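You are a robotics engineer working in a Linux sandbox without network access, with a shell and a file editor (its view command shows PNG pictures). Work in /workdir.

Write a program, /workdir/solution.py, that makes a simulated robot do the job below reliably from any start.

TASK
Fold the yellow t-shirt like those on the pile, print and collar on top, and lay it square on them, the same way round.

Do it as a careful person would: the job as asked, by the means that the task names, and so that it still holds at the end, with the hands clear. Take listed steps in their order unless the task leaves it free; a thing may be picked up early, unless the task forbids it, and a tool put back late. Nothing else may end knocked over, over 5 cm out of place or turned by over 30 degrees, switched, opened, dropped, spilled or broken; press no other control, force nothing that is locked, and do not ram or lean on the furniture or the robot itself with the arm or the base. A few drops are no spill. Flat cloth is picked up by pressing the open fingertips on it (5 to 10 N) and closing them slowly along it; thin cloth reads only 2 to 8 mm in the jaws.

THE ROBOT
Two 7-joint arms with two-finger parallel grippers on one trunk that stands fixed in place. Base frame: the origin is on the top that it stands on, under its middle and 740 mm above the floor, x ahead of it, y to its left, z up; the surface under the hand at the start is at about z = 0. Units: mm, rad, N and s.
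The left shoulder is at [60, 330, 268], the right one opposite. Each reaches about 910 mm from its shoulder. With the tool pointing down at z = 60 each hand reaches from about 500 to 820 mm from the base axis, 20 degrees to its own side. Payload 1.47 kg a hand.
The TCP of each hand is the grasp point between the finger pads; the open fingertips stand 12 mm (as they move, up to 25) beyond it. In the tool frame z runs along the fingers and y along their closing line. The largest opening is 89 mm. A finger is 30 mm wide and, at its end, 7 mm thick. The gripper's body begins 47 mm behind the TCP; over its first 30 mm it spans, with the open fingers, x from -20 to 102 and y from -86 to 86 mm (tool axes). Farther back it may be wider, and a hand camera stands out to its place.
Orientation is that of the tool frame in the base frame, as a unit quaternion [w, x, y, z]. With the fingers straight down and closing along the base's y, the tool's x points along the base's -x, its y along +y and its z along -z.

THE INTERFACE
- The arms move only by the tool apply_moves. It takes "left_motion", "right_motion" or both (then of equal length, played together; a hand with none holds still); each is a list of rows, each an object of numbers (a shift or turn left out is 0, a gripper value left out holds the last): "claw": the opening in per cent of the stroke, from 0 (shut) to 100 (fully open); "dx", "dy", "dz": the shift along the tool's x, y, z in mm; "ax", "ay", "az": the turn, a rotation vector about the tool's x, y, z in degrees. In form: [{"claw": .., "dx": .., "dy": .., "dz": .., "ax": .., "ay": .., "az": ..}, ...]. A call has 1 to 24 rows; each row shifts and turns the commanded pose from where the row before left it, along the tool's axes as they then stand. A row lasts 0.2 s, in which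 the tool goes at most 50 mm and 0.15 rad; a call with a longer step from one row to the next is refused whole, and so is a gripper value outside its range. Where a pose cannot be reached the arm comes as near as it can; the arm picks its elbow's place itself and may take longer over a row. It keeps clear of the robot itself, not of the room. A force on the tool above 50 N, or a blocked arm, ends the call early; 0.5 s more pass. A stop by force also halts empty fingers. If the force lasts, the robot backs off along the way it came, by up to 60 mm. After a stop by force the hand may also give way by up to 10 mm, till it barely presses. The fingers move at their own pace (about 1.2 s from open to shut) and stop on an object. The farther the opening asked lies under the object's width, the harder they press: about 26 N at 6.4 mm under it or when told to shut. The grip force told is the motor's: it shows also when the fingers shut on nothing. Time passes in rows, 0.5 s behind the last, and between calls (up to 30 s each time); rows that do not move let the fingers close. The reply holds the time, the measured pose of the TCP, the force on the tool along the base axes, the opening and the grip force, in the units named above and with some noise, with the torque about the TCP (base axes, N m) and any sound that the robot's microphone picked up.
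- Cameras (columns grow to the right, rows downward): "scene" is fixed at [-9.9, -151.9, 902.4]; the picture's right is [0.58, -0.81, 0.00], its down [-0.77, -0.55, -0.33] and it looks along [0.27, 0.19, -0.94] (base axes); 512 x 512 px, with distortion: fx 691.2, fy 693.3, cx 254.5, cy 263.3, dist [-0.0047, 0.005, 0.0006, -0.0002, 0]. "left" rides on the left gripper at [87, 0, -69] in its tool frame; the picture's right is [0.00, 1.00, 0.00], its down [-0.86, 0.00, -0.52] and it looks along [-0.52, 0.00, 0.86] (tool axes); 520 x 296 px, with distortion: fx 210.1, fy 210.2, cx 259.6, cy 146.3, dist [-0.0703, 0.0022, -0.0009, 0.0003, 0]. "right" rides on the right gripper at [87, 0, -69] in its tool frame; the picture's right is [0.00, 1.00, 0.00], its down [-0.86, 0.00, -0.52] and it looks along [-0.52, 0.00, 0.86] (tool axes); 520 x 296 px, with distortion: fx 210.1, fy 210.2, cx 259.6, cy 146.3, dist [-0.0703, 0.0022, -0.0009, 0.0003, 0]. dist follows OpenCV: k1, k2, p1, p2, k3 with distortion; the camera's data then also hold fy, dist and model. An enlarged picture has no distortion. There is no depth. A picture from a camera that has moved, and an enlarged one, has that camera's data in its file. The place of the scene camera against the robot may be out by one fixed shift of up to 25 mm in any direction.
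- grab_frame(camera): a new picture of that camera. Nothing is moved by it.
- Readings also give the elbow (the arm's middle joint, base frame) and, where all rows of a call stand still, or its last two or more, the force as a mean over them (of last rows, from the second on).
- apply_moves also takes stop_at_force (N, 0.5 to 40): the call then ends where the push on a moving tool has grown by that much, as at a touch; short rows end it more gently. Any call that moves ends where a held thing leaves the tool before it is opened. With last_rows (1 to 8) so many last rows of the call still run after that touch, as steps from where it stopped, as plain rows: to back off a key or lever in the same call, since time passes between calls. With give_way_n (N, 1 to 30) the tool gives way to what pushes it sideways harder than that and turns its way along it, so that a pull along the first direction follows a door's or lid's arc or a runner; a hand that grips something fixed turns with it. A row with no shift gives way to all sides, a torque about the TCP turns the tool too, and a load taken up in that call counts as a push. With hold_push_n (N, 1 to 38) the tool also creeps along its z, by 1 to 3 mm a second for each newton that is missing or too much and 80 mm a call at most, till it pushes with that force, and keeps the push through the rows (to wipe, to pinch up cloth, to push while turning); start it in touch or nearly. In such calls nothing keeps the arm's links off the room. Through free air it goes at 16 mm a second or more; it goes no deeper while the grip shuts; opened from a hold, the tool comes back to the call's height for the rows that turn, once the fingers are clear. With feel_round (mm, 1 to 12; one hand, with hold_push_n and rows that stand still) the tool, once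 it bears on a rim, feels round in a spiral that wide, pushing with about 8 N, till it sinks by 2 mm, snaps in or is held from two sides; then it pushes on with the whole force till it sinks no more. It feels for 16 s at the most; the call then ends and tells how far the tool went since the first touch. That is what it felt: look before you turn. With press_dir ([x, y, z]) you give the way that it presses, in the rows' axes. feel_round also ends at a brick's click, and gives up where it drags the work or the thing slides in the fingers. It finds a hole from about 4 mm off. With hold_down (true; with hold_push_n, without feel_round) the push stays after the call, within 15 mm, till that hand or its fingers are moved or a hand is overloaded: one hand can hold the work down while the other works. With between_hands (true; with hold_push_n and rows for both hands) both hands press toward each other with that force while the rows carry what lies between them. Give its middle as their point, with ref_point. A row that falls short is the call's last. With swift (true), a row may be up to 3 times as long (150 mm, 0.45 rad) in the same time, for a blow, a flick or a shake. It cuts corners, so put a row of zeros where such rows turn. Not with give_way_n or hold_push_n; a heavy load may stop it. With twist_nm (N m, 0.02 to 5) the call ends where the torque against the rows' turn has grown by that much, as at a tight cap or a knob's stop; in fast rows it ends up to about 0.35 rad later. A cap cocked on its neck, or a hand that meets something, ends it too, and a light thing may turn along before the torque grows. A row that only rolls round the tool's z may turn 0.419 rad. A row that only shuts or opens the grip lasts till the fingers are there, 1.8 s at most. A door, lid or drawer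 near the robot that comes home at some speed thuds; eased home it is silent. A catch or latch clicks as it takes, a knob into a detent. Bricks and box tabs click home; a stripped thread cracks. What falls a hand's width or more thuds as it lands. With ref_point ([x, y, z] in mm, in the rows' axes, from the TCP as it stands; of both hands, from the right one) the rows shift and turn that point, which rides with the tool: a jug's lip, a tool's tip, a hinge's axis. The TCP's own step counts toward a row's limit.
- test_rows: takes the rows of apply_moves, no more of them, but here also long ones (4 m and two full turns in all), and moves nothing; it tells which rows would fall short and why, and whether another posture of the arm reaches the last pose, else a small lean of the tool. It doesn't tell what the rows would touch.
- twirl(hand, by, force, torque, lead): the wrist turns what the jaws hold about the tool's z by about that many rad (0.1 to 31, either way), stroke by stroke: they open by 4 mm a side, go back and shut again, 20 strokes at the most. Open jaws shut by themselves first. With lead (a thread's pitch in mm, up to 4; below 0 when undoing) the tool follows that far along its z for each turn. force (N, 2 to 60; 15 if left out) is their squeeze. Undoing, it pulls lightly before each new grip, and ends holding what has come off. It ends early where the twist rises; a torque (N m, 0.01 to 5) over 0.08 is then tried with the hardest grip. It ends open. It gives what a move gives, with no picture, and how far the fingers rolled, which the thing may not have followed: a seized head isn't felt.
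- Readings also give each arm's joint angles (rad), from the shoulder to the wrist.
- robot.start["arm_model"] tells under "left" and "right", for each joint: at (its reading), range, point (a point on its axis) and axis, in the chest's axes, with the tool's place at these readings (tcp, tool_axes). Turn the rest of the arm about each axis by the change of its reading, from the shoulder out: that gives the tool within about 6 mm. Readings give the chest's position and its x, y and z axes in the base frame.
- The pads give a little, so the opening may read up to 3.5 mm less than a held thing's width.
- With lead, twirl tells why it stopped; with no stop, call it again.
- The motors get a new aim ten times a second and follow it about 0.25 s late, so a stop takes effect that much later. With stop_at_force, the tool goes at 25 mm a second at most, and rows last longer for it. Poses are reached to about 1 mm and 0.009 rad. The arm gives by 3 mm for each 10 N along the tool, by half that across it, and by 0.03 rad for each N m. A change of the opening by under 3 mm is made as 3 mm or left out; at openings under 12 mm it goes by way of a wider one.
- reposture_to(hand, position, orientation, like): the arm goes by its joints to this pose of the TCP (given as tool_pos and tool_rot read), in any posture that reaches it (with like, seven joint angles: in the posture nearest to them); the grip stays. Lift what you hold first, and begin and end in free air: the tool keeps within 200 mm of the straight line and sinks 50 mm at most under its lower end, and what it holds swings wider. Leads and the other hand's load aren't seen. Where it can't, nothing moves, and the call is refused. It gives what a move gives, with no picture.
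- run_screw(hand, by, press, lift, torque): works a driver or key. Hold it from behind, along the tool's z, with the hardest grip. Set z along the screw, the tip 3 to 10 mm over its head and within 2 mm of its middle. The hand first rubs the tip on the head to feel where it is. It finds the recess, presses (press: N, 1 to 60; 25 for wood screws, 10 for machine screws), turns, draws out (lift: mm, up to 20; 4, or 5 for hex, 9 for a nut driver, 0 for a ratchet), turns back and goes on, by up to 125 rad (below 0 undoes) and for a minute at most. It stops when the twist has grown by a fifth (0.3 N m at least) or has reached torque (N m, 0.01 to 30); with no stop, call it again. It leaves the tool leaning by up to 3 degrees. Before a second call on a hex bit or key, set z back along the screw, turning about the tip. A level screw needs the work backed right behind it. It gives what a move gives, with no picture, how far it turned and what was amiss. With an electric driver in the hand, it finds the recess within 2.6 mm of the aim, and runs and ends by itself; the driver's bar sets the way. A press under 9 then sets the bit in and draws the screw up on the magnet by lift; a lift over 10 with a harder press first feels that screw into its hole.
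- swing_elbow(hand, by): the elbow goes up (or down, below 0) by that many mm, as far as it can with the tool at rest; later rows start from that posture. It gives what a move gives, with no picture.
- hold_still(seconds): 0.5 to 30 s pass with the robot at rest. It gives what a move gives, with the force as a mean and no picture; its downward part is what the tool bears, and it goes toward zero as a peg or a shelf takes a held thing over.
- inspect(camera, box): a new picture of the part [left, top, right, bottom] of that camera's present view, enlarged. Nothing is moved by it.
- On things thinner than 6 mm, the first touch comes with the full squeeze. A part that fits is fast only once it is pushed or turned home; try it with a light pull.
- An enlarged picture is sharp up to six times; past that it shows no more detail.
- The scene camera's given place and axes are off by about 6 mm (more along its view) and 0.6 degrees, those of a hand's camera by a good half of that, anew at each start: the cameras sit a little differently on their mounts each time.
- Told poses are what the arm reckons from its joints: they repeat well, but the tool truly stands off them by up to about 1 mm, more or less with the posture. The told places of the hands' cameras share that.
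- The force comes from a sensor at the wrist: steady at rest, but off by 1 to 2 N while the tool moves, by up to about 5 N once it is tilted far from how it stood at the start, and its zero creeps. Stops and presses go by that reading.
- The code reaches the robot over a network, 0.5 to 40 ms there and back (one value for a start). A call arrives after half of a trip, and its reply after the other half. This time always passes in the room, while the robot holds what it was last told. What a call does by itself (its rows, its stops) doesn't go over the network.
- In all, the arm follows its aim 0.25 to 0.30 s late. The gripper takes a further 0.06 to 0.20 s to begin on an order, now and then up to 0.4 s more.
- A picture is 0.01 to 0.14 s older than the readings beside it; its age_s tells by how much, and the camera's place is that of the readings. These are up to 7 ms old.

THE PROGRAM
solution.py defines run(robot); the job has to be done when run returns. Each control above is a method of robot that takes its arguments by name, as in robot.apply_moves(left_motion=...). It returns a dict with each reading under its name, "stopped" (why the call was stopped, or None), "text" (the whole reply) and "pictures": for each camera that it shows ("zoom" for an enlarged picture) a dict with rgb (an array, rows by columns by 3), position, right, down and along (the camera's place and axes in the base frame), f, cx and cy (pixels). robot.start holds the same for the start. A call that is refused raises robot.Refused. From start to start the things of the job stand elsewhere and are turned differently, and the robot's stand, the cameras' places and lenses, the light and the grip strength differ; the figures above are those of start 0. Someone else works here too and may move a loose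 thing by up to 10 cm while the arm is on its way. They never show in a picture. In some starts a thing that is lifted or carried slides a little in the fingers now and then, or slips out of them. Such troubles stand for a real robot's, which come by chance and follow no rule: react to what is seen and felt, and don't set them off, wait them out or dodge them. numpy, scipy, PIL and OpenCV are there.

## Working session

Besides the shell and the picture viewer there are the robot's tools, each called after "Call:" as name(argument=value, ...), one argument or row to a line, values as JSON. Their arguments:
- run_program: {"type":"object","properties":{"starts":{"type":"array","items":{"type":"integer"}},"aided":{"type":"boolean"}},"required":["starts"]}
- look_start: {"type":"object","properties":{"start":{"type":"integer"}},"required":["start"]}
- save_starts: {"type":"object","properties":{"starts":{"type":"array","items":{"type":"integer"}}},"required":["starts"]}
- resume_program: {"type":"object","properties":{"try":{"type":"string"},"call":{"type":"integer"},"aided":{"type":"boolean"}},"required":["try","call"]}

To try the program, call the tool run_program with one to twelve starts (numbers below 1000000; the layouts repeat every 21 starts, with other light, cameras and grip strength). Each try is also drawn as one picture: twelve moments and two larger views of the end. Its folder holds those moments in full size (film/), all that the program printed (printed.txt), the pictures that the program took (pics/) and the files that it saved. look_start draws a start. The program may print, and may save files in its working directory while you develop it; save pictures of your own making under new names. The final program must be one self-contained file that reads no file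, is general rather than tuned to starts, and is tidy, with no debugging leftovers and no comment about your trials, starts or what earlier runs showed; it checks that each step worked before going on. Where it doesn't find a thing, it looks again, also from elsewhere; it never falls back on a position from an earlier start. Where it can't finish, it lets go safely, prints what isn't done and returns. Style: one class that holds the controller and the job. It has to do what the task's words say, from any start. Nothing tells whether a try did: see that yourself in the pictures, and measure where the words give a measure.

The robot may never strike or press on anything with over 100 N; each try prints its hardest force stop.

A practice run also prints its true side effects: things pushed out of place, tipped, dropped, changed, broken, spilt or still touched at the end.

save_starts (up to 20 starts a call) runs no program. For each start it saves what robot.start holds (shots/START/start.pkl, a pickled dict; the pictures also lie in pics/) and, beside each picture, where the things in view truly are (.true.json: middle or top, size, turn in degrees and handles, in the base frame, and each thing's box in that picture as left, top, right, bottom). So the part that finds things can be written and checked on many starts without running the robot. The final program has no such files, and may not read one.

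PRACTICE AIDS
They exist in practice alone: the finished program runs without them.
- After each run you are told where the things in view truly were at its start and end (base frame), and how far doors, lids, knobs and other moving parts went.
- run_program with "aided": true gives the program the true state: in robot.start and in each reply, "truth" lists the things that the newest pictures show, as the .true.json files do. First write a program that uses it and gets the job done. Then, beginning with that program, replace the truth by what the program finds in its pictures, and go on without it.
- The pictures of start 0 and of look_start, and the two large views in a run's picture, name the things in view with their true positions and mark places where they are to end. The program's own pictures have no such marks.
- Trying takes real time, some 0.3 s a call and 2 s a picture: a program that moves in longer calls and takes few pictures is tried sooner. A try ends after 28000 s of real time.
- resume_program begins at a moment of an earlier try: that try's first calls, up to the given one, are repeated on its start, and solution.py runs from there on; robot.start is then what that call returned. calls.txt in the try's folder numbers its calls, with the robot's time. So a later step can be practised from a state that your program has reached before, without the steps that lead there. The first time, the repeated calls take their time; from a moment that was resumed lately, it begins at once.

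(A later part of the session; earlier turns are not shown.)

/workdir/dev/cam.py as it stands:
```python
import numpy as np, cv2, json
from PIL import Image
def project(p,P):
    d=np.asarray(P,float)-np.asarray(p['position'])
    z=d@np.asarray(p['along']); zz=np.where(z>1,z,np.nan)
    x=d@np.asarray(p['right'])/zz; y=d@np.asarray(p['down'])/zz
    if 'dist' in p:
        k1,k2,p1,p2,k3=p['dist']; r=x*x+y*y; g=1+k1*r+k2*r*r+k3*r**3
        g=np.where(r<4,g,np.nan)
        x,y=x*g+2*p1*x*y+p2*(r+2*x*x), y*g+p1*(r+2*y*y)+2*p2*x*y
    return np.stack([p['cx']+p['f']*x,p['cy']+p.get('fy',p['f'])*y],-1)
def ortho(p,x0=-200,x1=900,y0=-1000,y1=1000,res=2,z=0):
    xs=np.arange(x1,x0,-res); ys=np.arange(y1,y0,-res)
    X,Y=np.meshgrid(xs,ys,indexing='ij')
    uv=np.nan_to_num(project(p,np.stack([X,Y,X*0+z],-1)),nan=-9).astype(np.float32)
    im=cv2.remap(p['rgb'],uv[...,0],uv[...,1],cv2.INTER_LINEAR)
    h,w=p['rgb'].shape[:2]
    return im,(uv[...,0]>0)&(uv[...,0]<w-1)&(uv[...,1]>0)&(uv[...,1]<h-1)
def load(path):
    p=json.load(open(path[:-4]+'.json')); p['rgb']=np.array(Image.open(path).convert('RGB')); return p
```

```bash
cd /workdir; cat dev/brief.sh; for d in runs/046_start*; do echo "== $d"; grep -v "true \[\|> see_shirt\|  area\|> pinch\|> stretch\|  span\|^ \|^Trace" $d/log.txt | sed -E 's/^\[([0-9]+)s t=[0-9]+ (c[0-9]+)\]/\2/; s/plans .*//; s/array//g; s/np.float64//g' | cut -c1-110 | tr '\n' '|' | cut -c1-2600; echo; done
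```

```text
cut -c1-330 | sed 's/ e\[[^]]*\]//g; s/ T\[[^]]*\]//g; s/apply_moves//; s/_motion//g'
== runs/046_start21
c1 > find_pile|c27 calibrated right 5 [ 223.8 -419.1   50.2    2.6   -0.1   -1.5] [-1.   1.6 -0. ] [4.3]|c31   pile Pile(centre=([ 261.6, -425.1]), collar=(-3.8140792846679688), length=(217.89742734634638), width=(1|c34 > trail [ 276. -190.]|c38   grip [5.2]|c46 > trail [286.  32.]|c51   grip [3.6]|c59 > spread [([324., 190.]), ([ 396., -278.])] 1 True|c64   grip [4.8, 3.6]|c75 > spread [([332., -84.]), ([528., 258.])] -1 True|c80   grip [4.1, 3.2]|c90 > lay_out [([ 510.7, -175.9]), ([ 212.4, -217.4])] True|c96   grip [4.3, 4.3]|c107 > fold_side Lie(origin=([353.2, 226.1]), axis=([-0., -1.])) 1|c112   grip [3.2, 4.1]|c114 crease left [ 10.8 126. ] 113.38198233359478 87.77516741831141|c115 crease right [317.4 204.6] 111.50148685632551 92.77516741831141|c123 > fold_side Lie(origin=([353.2, 226.1]), axis=([-0., -1.])) -1|c128   grip [3.2, 3.6]|c130 crease left [ 18.  127.8] 102.77952680330328 87.77516741831141|c131 crease right [325.2 155.5] 99.65648928659915 92.77516741831141|c139 strip [91. 90. 91. 93. 92. 94. 93. 92. 90. 85. 93. 94.] [90. 90. 93. 93. 92. 93. 91. 92. 92. 93. 92. 92.]|c139 strip widths [-1.9  2.7] length 437.07780926753605 neck 0.6554324345948963|c142 > halve Lie(origin=([347.1, 232. ]), axis=([-0., -1.]))|c142 halve [373.6 400.7] [-75.3  72.7]|c148   grip [3.6, 4.1]|c158 packet [-20.8  21.4] crooked -3.111429574748048 print [ 60.4 -14. ] neck -13.32301464394255|c158 MISHAP the halved shirt is not neat|c158 > return_pile|c159 END|

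== runs/046_start22
c1 > find_pile|c23 calibrated right 4 [162.8 -66.5  59.4  -1.   -1.9   0.5] [-0.3 -0.8  1. ] [1.6]|c26   pile Pile(centre=([199.8, -77.7]), collar=(-10.954063415527344), length=(213.77054726321853), width=(182|c29 > take_away [([205., 211.])] 0.0 [[(([ 360. , -407.7]), 520), (([ 360. , -407.7]), 70)]]|c41 > take_away [([209., 212.])] 0.0 [[(([ 360. , -407.7]), 520), (([ 360. , -407.7]), 70)]]|c53 > take_away [([209., 213.])] 0.0 [[(([ 360. , -407.7]), 520), (([ 360. , -407.7]), 70)]]|c58   grip [4.3]|c58 > set_down [[(([ 360. , -407.7]), 520), (([ 360. , -407.7]), 70)]]|c70 > shove 11 ('left', ([ 180.7, -176.3,   -7.4,  259. ,    6. ,    0. ]), ([0, 1])) |c77 MISHAP an arm has no free way|c77 > return_pile|c78 END|

== runs/046_start23
c1 > find_pile|c27 calibrated left 5 [263.6 534.4  58.6   1.1   1.7   0.1] [-1.1  0.6 -0.1] [0.8]|c30   pile Pile(centre=([223.6, 534.9]), collar=(-178.8308606147766), length=(215.22229565255256), width=(181.|c33 > trail [296. 370.]|c37   grip [6.3]|c45 > trail [490.  42.]|c49   grip [3.1]|c57 > spread [([362., 110.]), ([ 394., -342.])] 1 False|c62   grip [3.5, 5.2]|c72 > spread [([ 240., -134.]), ([530., 240.])] -1 False|c77   grip [4.9, 4.9]|c87 > lay_out [([524. , 147.4]), ([ 495.5, -163.4])] False|c92   grip [3.1, 2.8]|c104 > fold_side Lie(origin=([ 356.3, -210.2]), axis=([0., 1.])) -1|c109   grip [3.8, 3.8]|c111 crease right [ 17.4 126.4] 102.04349612796702 86.59497672854764|c112 crease left [355.6 147.5] 112.82820654024661 91.59497672854764|c120 > fold_side Lie(origin=([ 356.3, -210.2]), axis=([0., 1.])) 1|c125   grip [3.5, 3.8]|c127 crease right [ 10.1 129.3] 111.00503682598598 86.59497672854764|c128 crease left [325.1 168.5] 107.23099767801473 91.59497672854764|c136 strip [ 83.  84.  85.  86.  87.  86.  85.  84.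  86.  86. 100.  89.] [79. 82. 85. 88. 89. 90. 91. 90. 87. |c136 > tuck Lie(origin=([ 354. , -220.5]), axis=([0., 1.])) 320.0 -1 86.02029851552757 13.645673879631332|c140   grip [3.5]|c147 strip [ 83.  86.  89.  90.  90.  86.  83.  79.  73.  75.  96. 106.] [89. 89. 88. 89. 89. 88. 87. 84. 77. |c147 > tuck Lie(origin=([ 378.2, -209.1]), axis=([-0.3,  1. ])) 380.0 -1 82.41098995164958 25.627976025111266|c151   grip [3.1]|c158 strip [83. 86. 89. 90. 90. 89. 86. 84. 81. 77. 69. 59.] [91. 90. 89. 89. 88. 87. 86. 85. 80. 77. 75. 74.]|c158 > tuck Lie(origin=([ 384.5, -204. ]), axis=([-0.4,  0.9])) 30.0 1 77.07943684877046 13.976273553493968|c163   grip [5.9]|c170 strip [70. 73. 76. 78. 78. 77. 75. 77. 79. 79. 76. 71.] [54. 63. 73. 78. 79. 81. 81. 83. 80. 76. 72. 69.]|c170 strip widths [-35.8 -22.1] length 429.2996770995209 neck -5.222857876919723|c170 MISHAP the sides did not fold evenly|c170 > return_pile|c171 END|

== runs/046_start26
c1 > find_pile|c26 calibrated left 5 [362.9 274.7  60.6  -0.5  -0.2   1.2] [-0.4  1.6  0.2] [1.3]|c29   pile Pile(centre=([328.5, 256.9]), collar=(-147.9946174621582), length=(215.07038519818371), width=(180.|c32 > shove 3 ('left', ([381.1, 172.9,  -5.9, 302. ,  12. ,   0. ]), ([ 0, -1])) |c36 > check_pile|c39   pile Pile(centre=([292.6, 314.4]), collar=(-147.7243537902832), length=(215.07038519818371), width=(180.|c42 > trail [246.  42.]|c46   grip [6.8]|c56 > trail [488. -58.]|c60   grip [2.9]|c69 > spread [([384., 136.]), ([ 422., -318.])] 1 True|c74   grip [2.9, 6.1]|c84 > spread [([306., -36.]), ([ 534., -362.])] -1 True|c89   grip [3.2, 6.8]|c99 > lay_out [([184.9,  85.8]), ([484.9,  15.8])] True|c104   grip [2.9, 3.2]|c115 > lay_out [([ 510.9, -294. ]), ([ 202.9, -303. ])] True|c115 > spread [([514.,  40.]), ([162.,  34.])] -1 True|c120   grip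 [6.1, 5.8]|c130 > lay_out [([460.7,  32.9]), ([ 501.7, -276.1])] False|c135   grip [3.6, 3.6]|c149 > fold_side Lie(origin=([ 356., -286.]), axis=([-0.,  1.])) -1|c154   grip [2.9, 3.2]|c156 crease right [ 13.  132.4] 102.53166769139042 86.15122772524434|c157 crease left [287.6 176.1] 108.93027248569558 91.15122772524434|c165 > fold_side Lie(origin=([ 356., -286.]), axis=([-0.,  1.])) 1|c170   grip [2.9, 4.3]|c172 crease right [ 13.8 130.2] 105.37908636234812 86.15122772524434|c173 crease left [351.2 150.3] 115.42252560013104 91.15122772524434|c181 strip [91. 93. 95. 95. 93. 89. 87. 84. 84. 82. 86. 90.] [91. 91. 91. 91. 93. 91. 89. 88. 86. 82. 80. 76.]|c181 > tuck Lie(origin=([ 351.1, -294. ]), axis=([0., 1.])) 160.0 1 82.62412605108213 10.764222523787794|c186   grip [5.0]|c193 strip [64. 71. 77. 82. 85. 86. 86. 87. 86. 84. 89. 92.] [ 77. 106.  94.  79.  55.  41.  54.  68.  77.  87|c193 > tuck Lie(origin=([ 379.3, -291.7]), axis=([-0.1,  1. ])) 60.0 1 84.99589602467317 21.42664586637663|c198   grip [5.8]|c205 strip [52. 59. 66. 70. 73. 74. 77. 79. 81. 83. 92. 99.] [47. 59. 66. 72. 70. 68. 71. 78. 84. 89. 91. 95.]|c205 > tuck Lie(origin=([ 423.3, -284.1]), axis=([-0.2,  1. ])) 370.0 -1 82.24021700546825 16.784136264592533|c209   grip [6.1]|c212 Traceback (most recent call last):|<run_path>.Late||c212 END|

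== runs/046_start27
c1 > find_pile|c26 calibrated left 5 [254.5 524.5  53.2   3.1   1.3  -0.7] [ 1.5  1.8 -0.1] [2.9]|c29   pile Pile(centre=([218.5, 544.2]), collar=(150.2551155090332), length=(219.06078579960337), width=(184.2|c32 > trail [272. 286.]|c36   grip [7.6]|c44 > trail [524.  48.]|c48   grip [4.0]|c57 > spread [([356., 102.]), ([ 394., -356.])] 1 False|c62   grip [2.9, 4.0]|c72 > spread [([ 330., -112.]), ([534., 240.])] -1 False|c77   grip [4.9, 5.9]|c87 > spread [([ 452., -184.]), ([162.,   4.])] 1 False|c92   grip [3.6, 3.6]|c102 > spread [([226.,   4.]), ([ 540., -194.])] -1 True|c107   grip [4.9, 4.3]|c117 > trail [ 184. -180.]|c122   grip [4.9]|c131 > spread [([400., 362.]), ([256., -68.])] 1 False|c136   grip [7.2, 3.6]|c148 > spread [([274.,  84.]), ([ 540., -204.])] -1 True|c153   grip [3.6, 4.0]|c163 > lay_out [([551.4, 160.2]), ([ 518.2, -136.5])] True|c168   grip [3.6, 3.6]|c177 MISHAP the shirt would not lie flat|c177 > return_pile|c179 END|

== runs/046_start29
c1 > find_pile|c26 calibrated right 5 [ 220.2 -166.5   61.5    2.1   -0.     0.1] [-0.2  1.2 -0.3] [0.9]|c29   pile Pile(centre=([ 255. , -149.2]), collar=(27.21611213684082), length=(213.52477744417155), width=(180|c32 > shove 11 ('right', ([209.6, -60.9,  -5.9, 477.2,  12. ,   0. ]), ([ 0, -1])) |c36 > check_pile|c39   pile Pile(centre=([ 355.2, -346.9]), collar=(26.56505012512207), length=(213.52477744417155), width=(180|c42 > trail [334.  32.]|c47   grip [6.4]|c55 > spread [([328., 286.]), ([ 392., -176.])] 1 False|c60   grip [3.6, 6.8]|c70 > lay_out [([ 278.1, -126.7]), ([242.7, 181. ])] True|c75   grip [4.0, 3.6]|c87 > lay_out [([200.7, 263.4]), ([510.3, 280.6])] True|c87 > spread [([138., -76.]), ([564., -70.])] -1 True|c93   grip [4.4, 3.6]|c106 > lay_out [([506., 240.]), ([506.,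 -80.])] False|c111   grip [3.6, 3.2]|c125 > fold_side Lie(origin=([363.3, 251.1]), axis=([-0., -1.])) 1|c130   grip [3.2, 5.2]|c132 crease left [ 17.4 126.4] 115.65252769992638 86.32326818945984|c133 crease right [348.1 164.4] 102.08295306464208 91.32326818945984|c141 > fold_side Lie(origin=([363.3, 251.1]), axis=([-0., -1.])) -1|c146   grip [3.6, 4.8]|c148 crease left [ 10.9 135.2] 104.22513067955094 86.32326818945984|c149 crease right [339.4 157.6] 104.55353146495534 91.32326818945984|c157 strip [83. 86. 90. 93. 92. 92. 91. 91. 88. 88. 89. 92.] [83. 88. 91. 91. 92. 90. 91. 91. 90. 89. 89. 88.]|c157 strip widths [-2.5  3.5] length 435.80888124636897 neck -0.33377452368198135|c160 > halve Lie(origin=([363.2, 258.7]), axis=([-0., -1.]))|c160 halve [410.1 411.4] [-72.9  74.1]|c166   grip [3.2, 2.4]|c174 packet [-4.3  3.6] crooked -1.750866827521391 print [53.3  0.7] neck 4.231736575846202|c174 picks 192.56061375708876 [-75.9  68.1] 211.56061375708876|c174 > bring_pile|c174 > check_pile|c177   pile Pile(centre=([ 355. , -346.7]), collar=(26.56505012512207), length=(213.52477744417155), width=(18|c177 > stack |c183 MISHAP an arm has no room|c183 > return_pile|c183 > shove 11 ('right', ([ 399.5, -435.5,   -5.9,  296.6,   12. ,    0. ]), ([0, 1]))|c191 > check_pile|c195   pile Pile(centre=([ 251.5, -149.4]), collar=(29.744882583618164), length=(213.52477744417155), width=(1|c196 END|

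== runs/046_start30
c1 > find_pile|c27 calibrated left 5 [331.5 677.1  54.2   1.    4.7  -4.1] [-2.9 -0.7  2.9] [11.]|c30   pile Pile(centre=([292.3, 686.9]), collar=(164.05460357666016), length=(216.80939554985576), width=(181.|c33 > trail [238. 472.]|c37   grip [4.8]|c46 > trail [486.  92.]|c50   grip [3.6]|c58 > spread [([308., 200.]), ([ 388., -278.])] 1 False|c63   grip [5.2, 4.0]|c75 > spread [([ 248., -102.]), ([572., 238.])] -1 False|c80   grip [5.2, 3.6]|c90 > lay_out [([529.9, 162.1]), ([ 520. , -147.2])] False|c95   grip [4.4, 4.0]|c107 > fold_side Lie(origin=([ 359., -216.]), axis=([0., 1.])) -1|c112   grip [4.0, 4.8]|c114 crease right [ 22.1 122.3] 100.59885376690438 86.97116969111983|c115 crease left [340.5 153.4] 104.36251794865758 91.97116969111983|c123 > fold_side Lie(origin=([ 359., -216.]), axis=([0., 1.])) 1|c128   grip [2.9, 4.0]|c130 crease right [ 11.9 131.3] 112.14337091329118 86.97116969111983|c131 crease left [339.4 167.3] 101.84034021575124 91.97116969111983|c139 strip [87. 90. 92. 93. 92. 90. 89. 88. 87. 89. 92. 93.] [91. 90. 91. 91. 92. 91. 91. 90. 91. 89. 88. 89.]|c139 strip widths [-3.7  2.3] length 436.2858405136132 neck -6.508941183595045|c142 > halve Lie(origin=([ 356.3, -226.9]), axis=([0., 1.]))|c142 halve [410.8 403.4] [-78.6  69.4]|c148   grip [12.3, 11.6]|c156 packet [-5.3  0.3] crooked 0.6119316344436745 print [60.9 -1. ] neck 1.0690372607135608|c156 picks 187.89006514966042 [-71.5  75.1] 215.87276207458117|c156 > bring_pile|c156 > check_pile|c159   pile Pile(centre=([292.1, 685.7]), collar=(165.46554565429688), length=(216.80939554985576), width=(181|c159 > shove 5 ('left', ([178.5, 715.2,  -5.9, 525.5,  12. ,   0. ]), ([-1,  0])) |c163 > check_pile|c166   pile Pile(centre=([399.2, 663.8]), collar=(162.718505859375), length=(216.80939554985576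), width=(181.9|c166 > shove 7 ('left', ([428.9, 759.2,  -5.9, 432.7,  12. ,   0. ]), ([0, 1])) |c170 > check_pile|c173   pile Pile(centre=([359.6, 524.6]), collar=(164.05460357666016), length=(216.80939554985576), width=(181|c173 > stack |c178   grip [8.5, 8.5]|c193 square [-6.2 -3.5 20.4 10.8] print off [18.4 10.2]|c193 > return_pile|c193 > shove 7 ('left', ([332.1, 428.4,  -7.4, 614.1,   6. ,   0. ]), ([ 0, -1]))|c197 > check_pile|c200   pile Pile(centre=([393.1, 664.6]), collar=(157.270263671875), length=(216.80939554985576), width=(181.9|c200 > shove 5 ('left', ([501.4, 619.3,  -5.9, 337.3,  12. ,   0. ]), ([1, 0]))|c204 > check_pile|c207   pile Pile(centre=([293.8, 714.6]), collar=(153.43495178222656), length=(216.80939554985576), width=(181|c207 > shove 1 ('left', ([338.5, 804. ,  -5.9, 4

== runs/046_start33
c1 > find_pile|c28 calibrated right 5 [ 244.2 -421.8   62.    -2.3   -0.4    0.9] [-0.7 -0.9  0.1] [1.8]|c32   pile Pile(centre=([ 282.1, -416.9]), collar=(12.528807640075684), length=(212.45725300133222), width=(18|c35 > trail [316. -82.]|c39   grip [6.7]|c48 > spread [([400., 438.]), ([366., -10.])] 1 False|c53   grip [6.4, 2.6]|c63 > spread [([244., -90.]), ([550., 240.])] -1 False|c68   grip [4.5, 3.2]|c78 > lay_out [([463.6, 188.5]), ([ 519. , -116.5])] False|c83   grip [3.8, 2.9]|c96 > trail [384. 278.]|c101   grip [4.5]|c109 > spread [([476., 178.]), ([ 374., -278.])] 1 False|c114   grip [4.8, 7.0]|c124 > spread [([ 256., -100.]), ([546., 232.])] -1 True|c129   grip [3.8, 3.5]|c139 > lay_out [([535.9, 143.6]), ([ 555.5, -168. ])] True|c144   grip [3.5, 3.8]|c157 > fold_side Lie(origin=([363.5, 221.1]), axis=([ 0., -1.])) 1|c162   grip [3.5, 3.2]|c164 crease left [ 20.6 126.5] 103.75026509045775 86.15841814837732|c165 crease right [343.5 188.8] 135.371195968426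 91.15841814837732|c173 > fold_side Lie(origin=([363.5, 221.1]), axis=([ 0., -1.])) -1|c178   grip [3.2, 3.8]|c180 crease left [ 12.3 127.2] 102.36355298395006 86.15841814837732|c181 crease right [348.7 165.2] 120.38685116817867 91.15841814837732|c184 Traceback (most recent call last):|<run_path>.Late||c184 END|

== runs/046_start34
c1 > find_pile|c26 calibrated left 5 [256.3 631.1  52.4   1.   -2.5  -0.2] [1.  0.7 0. ] [2.]|c29   pile Pile(centre=([215.6, 636.7]), collar=(172.87498474121094), length=(217.82043899362722), width=(182.|c32 > trail [192. 440.]|c37   grip [6.1]|c48 > spread [([386., 338.]), ([ 406., -126.])] 1 False|c53   grip [4.9, 3.5]|c63 > lay_out [([ 244.5, -107.6]), ([290.1, 204.5])] True|c68   grip [4.1, 2.9]|c81 > fold_side Lie(origin=([ 326. , -221.5]), axis=([0., 1.])) -1|c86   grip [3.5, 5.5]|c88 crease right [ 16.  126.3] 110.2891268561397 87.39849917032043|c89 crease left [341.9 142.3] 111.27888649804979 92.39849917032043|c97 > fold_side Lie(origin=([ 326. , -221.5]), axis=([0., 1.])) 1|c102   grip [3.5, 3.2]|c104 crease right [ 20.9 124.8] 113.00728609724405 87.39849917032043|c105 crease left [329.7 205.9] 115.5162644189102 92.39849917032043|c113 strip [82. 86. 90. 92. 92. 93. 91. 93. 94. 96. 96. 94.] [84. 89. 91. 91. 91. 92. 92. 94. 94. 95. 95. 95.]|c113 strip widths [0.3 7.9] length 437.24869963183204 neck 17.255859074934776|c116 > halve Lie(origin=([ 325.5, -226.1]), axis=([0.1, 1. ]))|c116 halve [412.4 407.3] [-42.  82.]|c122   grip [12.8, 11.6]|c130 packet [22.1 10.8] crooked -3.268683247300452 print None neck 5.947900717403776|c130 MISHAP the halved shirt is not neat|c130 > return_pile|c131 END|

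== runs/046_start36
c1 > find_pile|c26 calibrated left 5 [331.8 503.7  54.7  -4.1  -1.5  -0.5] [-0.1 -3.9  0. ] [4.8]|c29   pile Pile(centre=([292.4, 510.1]), collar=(171.52884674072266), length=(215.47437015810652), width=(181.|c32 > trail [108. 198.]|c36   grip [4.3]|c46 > trail [450.  64.]|c50   grip [4.3]|c58 > spread [([388.,  80.]), ([ 350., -366.])] 1 False|c63   grip [5.9, 4.1]|c73 > spread [([ 226., -132.]), ([454., 250.])] -1 False|c78   grip [4.3, 3.5]|c88 > lay_out [([450. , 153.8]), ([ 459.4, -154.9])] False|c93   grip [4.1, 4.1]|c107 > fold_side Lie(origin=([ 278.4, -209. ]), axis=([0., 1.])) -1|c112   grip [4.3, 3.5]|c114 crease right [ 19.8 127.1] 104.1539479405249 86.6693619162623|c115 crease left [348.5 146.1] 108.13130268457606 91.6693619162623|c123 > fold_side Lie(origin=([ 278.4, -209. ]), axis=([0., 1.])) 1|c128   grip [3.5, 4.1]|c130 crease right [ 14.6 126.9] 107.95909288282428 86.6693619162623|c131 crease left [336.  160.4] 107.52287006893468 91.6693619162623|c139 strip [ 81.  86.  88.  91.  90.  90.  89.  88.  89.  93. 104.  93.] [85. 86. 87. 87. 90. 91. 91. 92. 91. |c139 > tuck Lie(origin=([ 278.5, -222.2]), axis=([0., 1.])) 320.0 -1 90.58592948941109 13.539941678779002|c143   grip [4.3]|c150 strip [78. 82. 82. 83. 80. 82. 79. 78. 74. 70. 67. 78.] [86. 83. 83. 80. 81. 81. 80. 78. 73. 70. 68. 65.]|c150 > tuck Lie(origin=([ 287.7, -214.3]), axis=([-0.1,  1. ])) 30.0 1 71.38430647228233 14.381129034467634|c155   grip [4.3]|c162 strip [72. 75. 75. 76. 75. 76. 75. 74. 73. 69. 71. 82.] [53. 61. 71. 76. 76. 77. 78. 77. 74. 71. 68. 65.]|c162 > tuck Lie(origin=([ 329.4, -216.2]), axis=([-0.2,  1. ])) 380.0 -1 74.03648336881022 16.712073643466084|c166   grip [4.3]|c173 strip [73. 78. 79. 79. 80. 79. 76. 74. 70. 65. 60. 54.] [82. 79. 81. 82. 77. 75. 75. 73.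 69. 65. 62. 57.]|c173 strip widths [-49.  -21.6] length 425.22818543810035 neck 2.5840291926431664|c173 MISHAP the sides did not fold evenly|c173 > return_pile|c174 END|

== runs/046_start37
c1 > find_pile|c27 calibrated left 5 [309.5 445.   62.   -1.1   1.6   1.7] [-1.9 -0.2 -0.6] [1.9]|c30   pile Pile(centre=([271.7, 452.9]), collar=(171.8698959350586), length=(214.43863468903749), width=(180.1|c33 > trail [162. 102.]|c37   grip [4.7]|c45 > trail [504.  18.]|c50   grip [3.5]|c58 > spread [([394., 308.]), ([ 446., -168.])] 1 False|c63   grip [2.7, 3.1]|c73 > lay_out [([282.3,  77.5]), ([514.5, 232.3])] True|c78   grip [3.5, 3.5]|c89 > lay_out [([ 519.1, -216.3]), ([ 227., -226.])] True|c89 > spread [([532., 106.]), ([154., 108.])] -1 True|c95   grip [3.5, 5.1]|c107 > lay_out [([500., 138.]), ([ 500., -170.])] False|c112   grip [2.7, 2.7]|c127 > fold_side Lie(origin=([ 370.3, -205.7]), axis=([-0.,  1.])) -1|c132   grip [3.5, 4.3]|c134 crease right [ 12.3 121.4] 105.58615102693653 86.09545429606834|c135 crease left [349.2 177.6] 103.8553746853209 91.09545429606834|c143 > fold_side Lie(origin=([ 370.3, -205.7]), axis=([-0.,  1.])) 1|c148   grip [3.1, 3.5]|c150 crease right [ 18.  118.1] None 86.09545429606834|c151 crease left [361.9 156.4] 118.02318826164785 91.09545429606834|c159 strip [90. 88. 89. 90. 91. 92. 90. 89. 88. 87. 88. 89.] [93. 88. 89. 90. 91. 91. 90. 89. 88. 87. 89. 88.]|c159 strip widths [-3.9  2.1] length 437.3206194116867 neck 3.331791379393028|c162 > halve Lie(origin=([ 369.4, -211.6]), axis=([-0.,  1.]))|c162 halve [408.  413.7] [-68.4  71.7]|c166 MISHAP an arm has no room|c166 > return_pile|c169 END|

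== runs/046_start41
c1 > find_pile|c26 calibrated left 5 [305.4  96.   50.2   4.4   3.6   0. ] [-2.4  2.8  0.9] [5.9]|c29   pile Pile(centre=([265.2,  85.5]), collar=(-164.5387830734253), length=(218.96368453796114), width=(183.|c34 > take_away [([ 334., -239.])] 0.0 [[(([360. , 415.5]), 520), (([360. , 415.5]), 70)]]|c39   grip [6.7]|c39 > set_down [[(([360. , 415.5]), 520), (([360. , 415.5]), 70)]]|c50 > shove 22 ('right', ([238.3, 182.8,  -5.9, 105.5,  12. ,   0. ]), ([0, 1])) |c56 > check_pile|c60   pile Pile(centre=([ 389. , -335.7]), collar=(-161.5650520324707), length=(218.96368453796114), width=(18|c63 > trail [262. 394.]|c67   grip [8.1]|c75 > trail [454. 114.]|c79   grip [6.7]|c87 > spread [([426., 168.]), ([ 336., -242.])] 1 False|c92   grip [4.1, 2.2]|c102 > spread [([342., -56.]), ([558., 308.])] -1 False|c107   grip [4.1, 5.9]|c117 > spread [([436., -84.]), ([ 184., -132.])] 1 False|c123   grip [3.3, 4.8]|c133 > spread [([180., -26.]), ([540., 204.])] -1 True|c138   grip [3.3, 4.8]|c148 > trail [186. 334.]|c153   grip [4.1]|c162 > spread [([376., 442.]), ([392., -64.])] 1 False|c167   grip [4.4, 4.1]|c177 > spread [([266., 192.]), ([ 536., -174.])] -1 True|c182   grip [3.3, 4.4]|c187 Traceback (most recent call last):|<run_path>.Late||c187 END|
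```

```bash
cd /workdir; cat dev/snaps.py; python dev/snaps.py 046_start23:104,120,136,147 046_start26:149,165,181,193 046_start36:107,123,139,150 046_start21:107,123,139,158 046_start34:81,97,113,130 box=100,620,-330,330 res=1.7
```

```text
"snaps.py 'RUNGLOB:n1,n2|all' ... [box=x0,x1,y0,y1] [res=2] : top views of the program's looks"
import sys,glob,pickle; sys.path.insert(0,'/workdir/dev')
from cam import *
box=(60,640,-420,380); res=2; z=3; files=[]
for a in sys.argv[1:]:
    if a.startswith('box='): box=[int(v) for v in a[4:].split(',')]
    elif a.startswith('res='): res=float(a[4:])
    elif a.startswith('z='): z=float(a[2:])
    else:
        r,_,ns=a.partition(':')
        for d in sorted(glob.glob('/workdir/runs/%s'%(r if 'start' in r else r+'*'))):
            fs=sorted(glob.glob(d+'/snap_*.pkl'))
            if ns.startswith('s'): fs=eval('fs[%s]'%ns[1:].replace('..',':'))
            elif ns: fs=[f for f in fs if str(int(f[-7:-4])) in ns.split(',')]
            files+=fs
ims=[]; x0,x1,y0,y1=box
px=lambda p:(int((y1-p[1])/res),int((x1-p[0])/res))
for f in files:
    d=pickle.load(open(f,'rb')); im=ortho(d['picture'],*box,res,z)[0].copy()
    for x in range(-(-x0//100)*100,x1,100): im[px((x,0))[1]-1,::5]=255
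    for y in range(-(-y0//100)*100,y1,100): im[::5,px((0,y))[0]-1]=255 if y else (255,0,0)
    for t in d['truth'] or []:
        if 'own_corners' in t:
            for n,p in zip('HHSSN',t['own_corners']+[t['neck']]): cv2.putText(im,n,(px(p)[0]-4,px(p)[1]+4),0,.4,(255,0,0),1)
    cv2.putText(im,f.split('/')[-2].replace('_start','s')+' c'+f[-7:-4],(4,14),0,.45,(255,255,255),1); ims.append(im)
cols=max(1,1650//ims[0].shape[1])
while len(ims)>cols and len(ims)%cols: ims.append(ims[0]*0)
Image.fromarray(np.vstack([np.hstack(ims[i:i+cols]) for i in range(0,len(ims),cols)])).save('/workdir/tmp/a.png')
```

View /workdir/tmp/a.png

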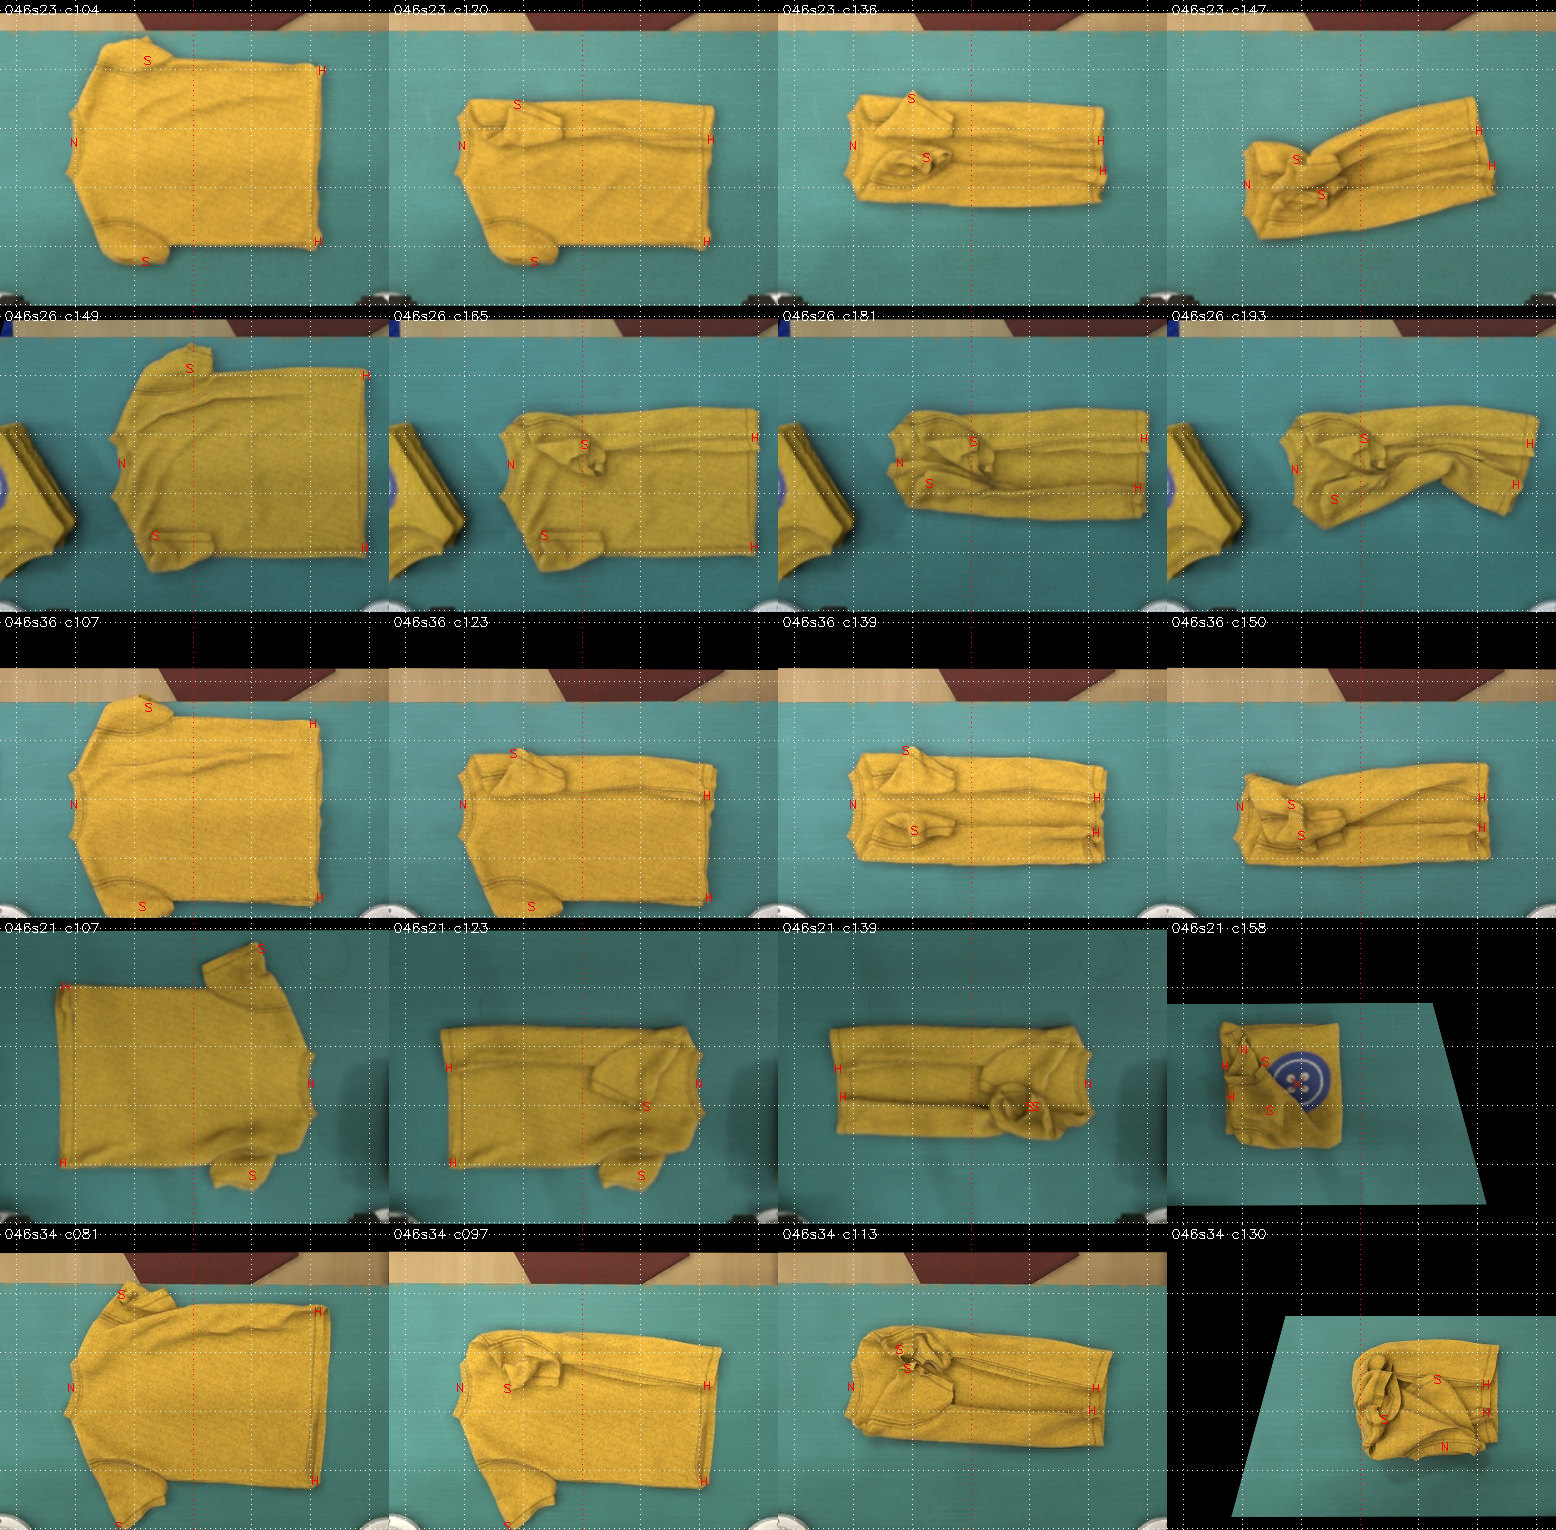

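```bash
cd /workdir; cat dev/mv.py; python dev/mv.py 046_start21 146 152; python dev/mv.py 046_start34 120 126; python dev/mv.py 046_start30 146 152; python dev/mv.py 046_start29 178 185; python dev/mv.py 046_start37 163 168; python dev/mv.py 046_start22 70 80
```

```text
import sys,re,glob
r,a,b=sys.argv[1],int(sys.argv[2]),int(sys.argv[3])
for l in open(glob.glob('/workdir/runs/%s*/moves.txt'%r)[0] if 'start' not in r else '/workdir/runs/%s/moves.txt'%r):
    n=int(re.search(r' c(\d+)\]',l).group(1))
    if a<=n<=b:
        l=re.sub(r" T\[[^\]]*\]| e\[[^\]]*\]|_motion|'|, ",lambda m:',' if m.group(0)==', ' else '',l); l=l.replace('apply_moves ','').replace('reposture_to','rep')
        print(l.strip()[:230])
[1457s t=276 c146] {left: 1,right: 1} l:[461,-180,110,-1,0,0] F[-0.1,0.1,-0.1] o41.2 q3=0.0 r:[216,-130,110,179,0,0] F[0.1,0.0,-0.5] o40.7 q3=-0.0
[1463s t=278 c147] {left: 6,right: 6} l:[412,-171,14,-1,0,7] F[0.3,-0.2,0.5] o41.2 q3=-0.0 r:[264,-140,15,149,12,-6] F[0.4,-0.4,0.0] o40.7 q3=0.4
[1518s t=281 c148] {left: 7,right: 7,hold_push_n: 7.0} l:[412,-149,5,-1,0,19] F[0.2,0.7,2.4] o3.6 q3=-0.1 r:[332,-82,52,146,13,-27] F[-2.7,-0.3,-4.7] o4.1 q3=0.9 stopped in row 7 (right hand): the arm was blocked; the commanded po
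[1540s t=282 c150] {left: 3,right: 3} l:[412,-137,39,-2,0,9] F[0.0,0.2,0.0] o3.6 q3=-0.0 r:[308,-86,65,157,13,-13] F[0.3,-0.8,-0.4] o4.1 q3=0.1  [stops so far: 1]
[1625s t=288 c151] {left: 22,right: 22} l:[420,212,26,-1,0,-24] F[-0.9,0.1,0.0] o3.6 q3=-0.3 r:[270,187,26,179,12,12] F[0.6,-0.1,-0.5] o4.1 q3=0.2  [stops so far: 1]
[1657s t=289 c152] {left: 3,right: 3} l:[419,212,26,-1,0,-24] F[-0.7,0.1,-0.1] o30.8 q3=-0.3 r:[269,186,26,179,12,12] F[0.5,-0.2,-0.7] o30.8 q3=0.2  [stops so far: 1]
[996s t=206 c120] {left: 1,right: 1} l:[228,172,110,176,-12,0] F[0.1,-0.1,0.4] o40.9 q3=-0.0 r:[461,180,110,-4,0,0] F[-0.5,-0.3,0.4] o40.3 q3=0.0
[1001s t=208 c121] {left: 5,right: 5} l:[275,187,16,176,-12,7] F[0.2,-0.2,0.4] o40.9 q3=-0.2 r:[399,181,18,-4,24,-7] F[-1.2,0.3,0.1] o40.3 q3=0.1
[1019s t=210 c122] {left: 7,right: 7,hold_push_n: 7.0} l:[274,171,8,176,-12,19] F[1.0,0.4,7.9] o12.8 q3=-1.1 r:[394,169,10,-4,24,-15] F[-0.4,0.1,2.0] o11.6 q3=0.1  [right hand out of reach,approached as far as the arm can: row 6 (
[1080s t=215 c123] {left: 23,right: 23} l:[242,-185,26,175,-1,-12] F[0.4,0.5,0.9] o11.9 q3=-0.1 r:[371,-200,29,-4,24,24] F[-1.0,-0.3,-0.1] o11.6 q3=-0.1
[1105s t=217 c124] {left: 3,right: 3} l:[242,-185,25,175,-1,-12] F[0.4,0.1,0.6] o31.3 q3=-0.1 r:[370,-200,29,-4,24,24] F[-1.1,0.1,0.3] o31.6 q3=-0.1
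[1121s t=218 c125] {left: 4,right: 4} l:[239,-230,126,176,0,-12] F[0.2,0.1,0.5] o31.3 q3=-0.1 r:[368,-244,130,11,24,24] F[-1.0,0.2,0.7] o31.6 q3=-0.1
[1127s t=220 c126] rep {hand: right} l:[239,-230,125,175,0,-12] F[0.3,0.2,0.2] o31.3 q3=-0.1 r:[400,-441,259,0,0,0] F[-0.1,-0.3,0.6] o31.6 q3=-0.0
[1459s t=272 c146] {left: 1,right: 1} l:[246,177,109,-2,12,0] F[0.5,0.3,-0.3] o40.4 q3=0.0 r:[496,184,110,-2,0,0] F[-0.2,-0.2,0.3] o40.4 q3=0.0
[1465s t=274 c147] {left: 4,right: 4} l:[296,178,12,-1,0,-7] F[0.6,0.1,-0.3] o40.4 q3=-0.1 r:[445,182,15,-1,12,-7] F[0.4,-0.2,-0.2] o40.4 q3=0.1
[1488s t=275 c148] {left: 7,right: 7,hold_push_n: 7.0} l:[298,163,5,-1,0,-19] F[0.8,2.5,8.4] o12.3 q3=-0.3 r:[442,168,8,-2,12,-16] F[0.8,0.9,4.0] o11.6 q3=0.0  [right hand out of reach,approached as far as the arm can: row 6 (row 
[1562s t=281 c149] {left: 20,right: 20} l:[286,-190,28,-1,0,12] F[0.8,0.5,-0.4] o12.0 q3=0.4 r:[436,-200,27,-1,12,36] F[0.1,-0.2,0.3] o11.2 q3=-0.1
[1579s t=282 c150] {left: 3,right: 3} l:[286,-189,27,-1,0,12] F[0.6,0.5,-0.4] o31.2 q3=0.4 r:[436,-200,27,-1,12,36] F[0.2,-0.4,0.4] o31.2 q3=-0.1
[1605s t=284 c151] {left: 4,right: 4} l:[285,-234,127,-1,0,12] F[0.6,0.1,-0.2] o31.2 q3=0.4 r:[435,-246,128,14,12,36] F[0.3,0.1,0.4] o31.2 q3=-0.1
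[1607s t=286 c152] rep {hand: right} l:[285,-235,127,-1,0,12] F[0.3,0.0,-0.3] o31.2 q3=0.4 r:[400,-441,260,0,0,0] F[-0.6,0.2,0.4] o31.2 q3=-0.0
[2058s t=350 c178] rep {hand: right} l:[400,440,260,0,0,0] F[-0.3,0.3,-0.5] o31.2 q3=-0.0 r:[420,-219,280,38,0,0] F[0.0,-0.4,0.5] o88.4 q3=0.0
[2061s t=353 c179] rep {hand: right} l:[400,440,260,0,0,0] F[-0.6,0.4,-0.6] o31.2 q3=-0.0 r:[488,250,110,1,0,12] F[0.0,-0.4,0.5] o88.4 q3=0.0
[2063s t=355 c180] rep {hand: left} l:[320,440,280,0,0,0] F[-0.5,0.3,-0.6] o31.2 q3=-0.0 r:[488,250,111,2,0,12] F[0.2,-0.3,0.6] o88.4 q3=0.0
[2065s t=357 c181] rep {hand: left} l:[268,229,110,1,12,0] F[-0.9,0.2,-0.7] o31.2 q3=0.0 r:[488,249,111,1,0,12] F[0.5,-0.1,0.6] o88.4 q3=0.0
[2067s t=359 c182] {left: 1,right: 1} l:[268,229,110,1,12,0] F[-1.0,0.4,-0.4] o57.2 q3=0.0 r:[487,250,111,2,0,12] F[0.2,-0.3,0.8] o57.2 q3=0.0
[2068s t=360 c183] {left: 2,right: 2} l:[276,236,84,8,12,-4] F[-0.5,0.0,-0.9] o57.2 q3=-0.1 r:[466,249,84,-5,5,3] F[0.5,-0.7,0.9] o57.2 q3=-0.0
[2072s t=362 c184] rep {hand: left} l:[321,440,281,4,0,0] F[-0.2,0.5,0.1] o57.2 q3=-0.0 r:[466,250,84,-4,5,3] F[0.3,-0.6,0.7] o57.2 q3=-0.0
[2073s t=364 c185] rep {hand: left} l:[400,440,260,0,0,0] F[-0.2,0.5,-0.5] o57.2 q3=-0.0 r:[466,250,84,-4,5,3] F[0.2,-0.7,0.4] o57.2 q3=-0.0
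[1862s t=312 c163] rep {hand: left} l:[243,191,110,-178,-12,0] F[0.0,0.0,-0.3] o88.9 q3=-0.0 r:[400,-439,260,0,0,0] F[0.2,0.1,0.3] o30.8 q3=-0.0
[1865s t=314 c164] rep {hand: right} l:[243,192,110,-178,-12,0] F[0.0,0.0,-0.2] o88.9 q3=-0.0 r:[420,-221,280,1,0,0] F[0.0,-0.2,0.4] o30.8 q3=0.0
[1869s t=316 c165] rep {hand: right} l:[243,192,110,-178,-12,0] F[-0.1,0.0,-0.3] o88.9 q3=-0.0 r:[482,197,110,1,0,0] F[0.0,0.1,0.1] o31.2 q3=0.0
[1871s t=318 c166] {left: 1,right: 1} l:[243,192,110,-178,-12,0] F[-0.1,0.1,-0.2] o40.6 q3=-0.0 r:[481,197,110,1,0,0] F[0.0,0.1,0.2] o41.3 q3=0.0
[1875s t=321 c167] rep {hand: left} l:[399,440,260,0,0,0] F[-0.1,0.2,-0.4] o40.6 q3=-0.0 r:[481,197,110,1,0,0] F[0.2,0.1,0.4] o41.3 q3=0.0
[1879s t=324 c168] rep {hand: right} l:[400,440,260,0,0,0] F[-0.1,0.3,-0.2] o40.6 q3=-0.0 r:[421,-219,280,1,0,0] F[0.2,0.2,0.5] o41.3 q3=0.0
[482s t=106 c71] rep {hand: right} l:[401,441,260,0,0,0] F[0.0,-0.3,-0.3] o88.8 q3=-0.0 r:[400,-440,259,0,0,0] F[0.3,-0.2,0.0] o88.3 q3=-0.0
[484s t=108 c73] rep {hand: left} l:[320,221,280,-50,0,0] F[0.1,-0.2,0.0] o88.8 q3=-0.0 r:[400,-440,260,0,0,0] F[0.3,-0.3,0.2] o88.3 q3=-0.0
[487s t=110 c76] rep {hand: left} l:[320,-220,279,-50,0,0] F[0.3,-0.3,-0.6] o88.8 q3=0.0 r:[400,-440,260,0,0,0] F[0.2,-0.2,0.2] o88.3 q3=-0.0
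[491s t=113 c78] rep {hand: left} l:[401,439,260,0,0,0] F[0.0,-0.3,-0.3] o88.8 q3=-0.0 r:[400,-440,260,0,0,0] F[0.3,-0.3,0.2] o88.3 q3=-0.0
[494s t=116 c79] rep {hand: right} l:[400,439,260,0,0,0] F[0.0,-0.3,-0.4] o88.8 q3=-0.0 r:[134,-78,360,0,-12,0] F[0.4,-0.2,0.0] o88.3 q3=0.0
```

```bash
cd /workdir; python dev/snaps.py 046_start27:57,72,87,102,117,131,148,163 046_start41:87,102,117,133,148,162,177,187 046_start33:78,96 046_start26:99,115 046_start29:70,87 046_start37:73,89 box=80,640,-420,440 res=2.15
```

```text
(no output)
```

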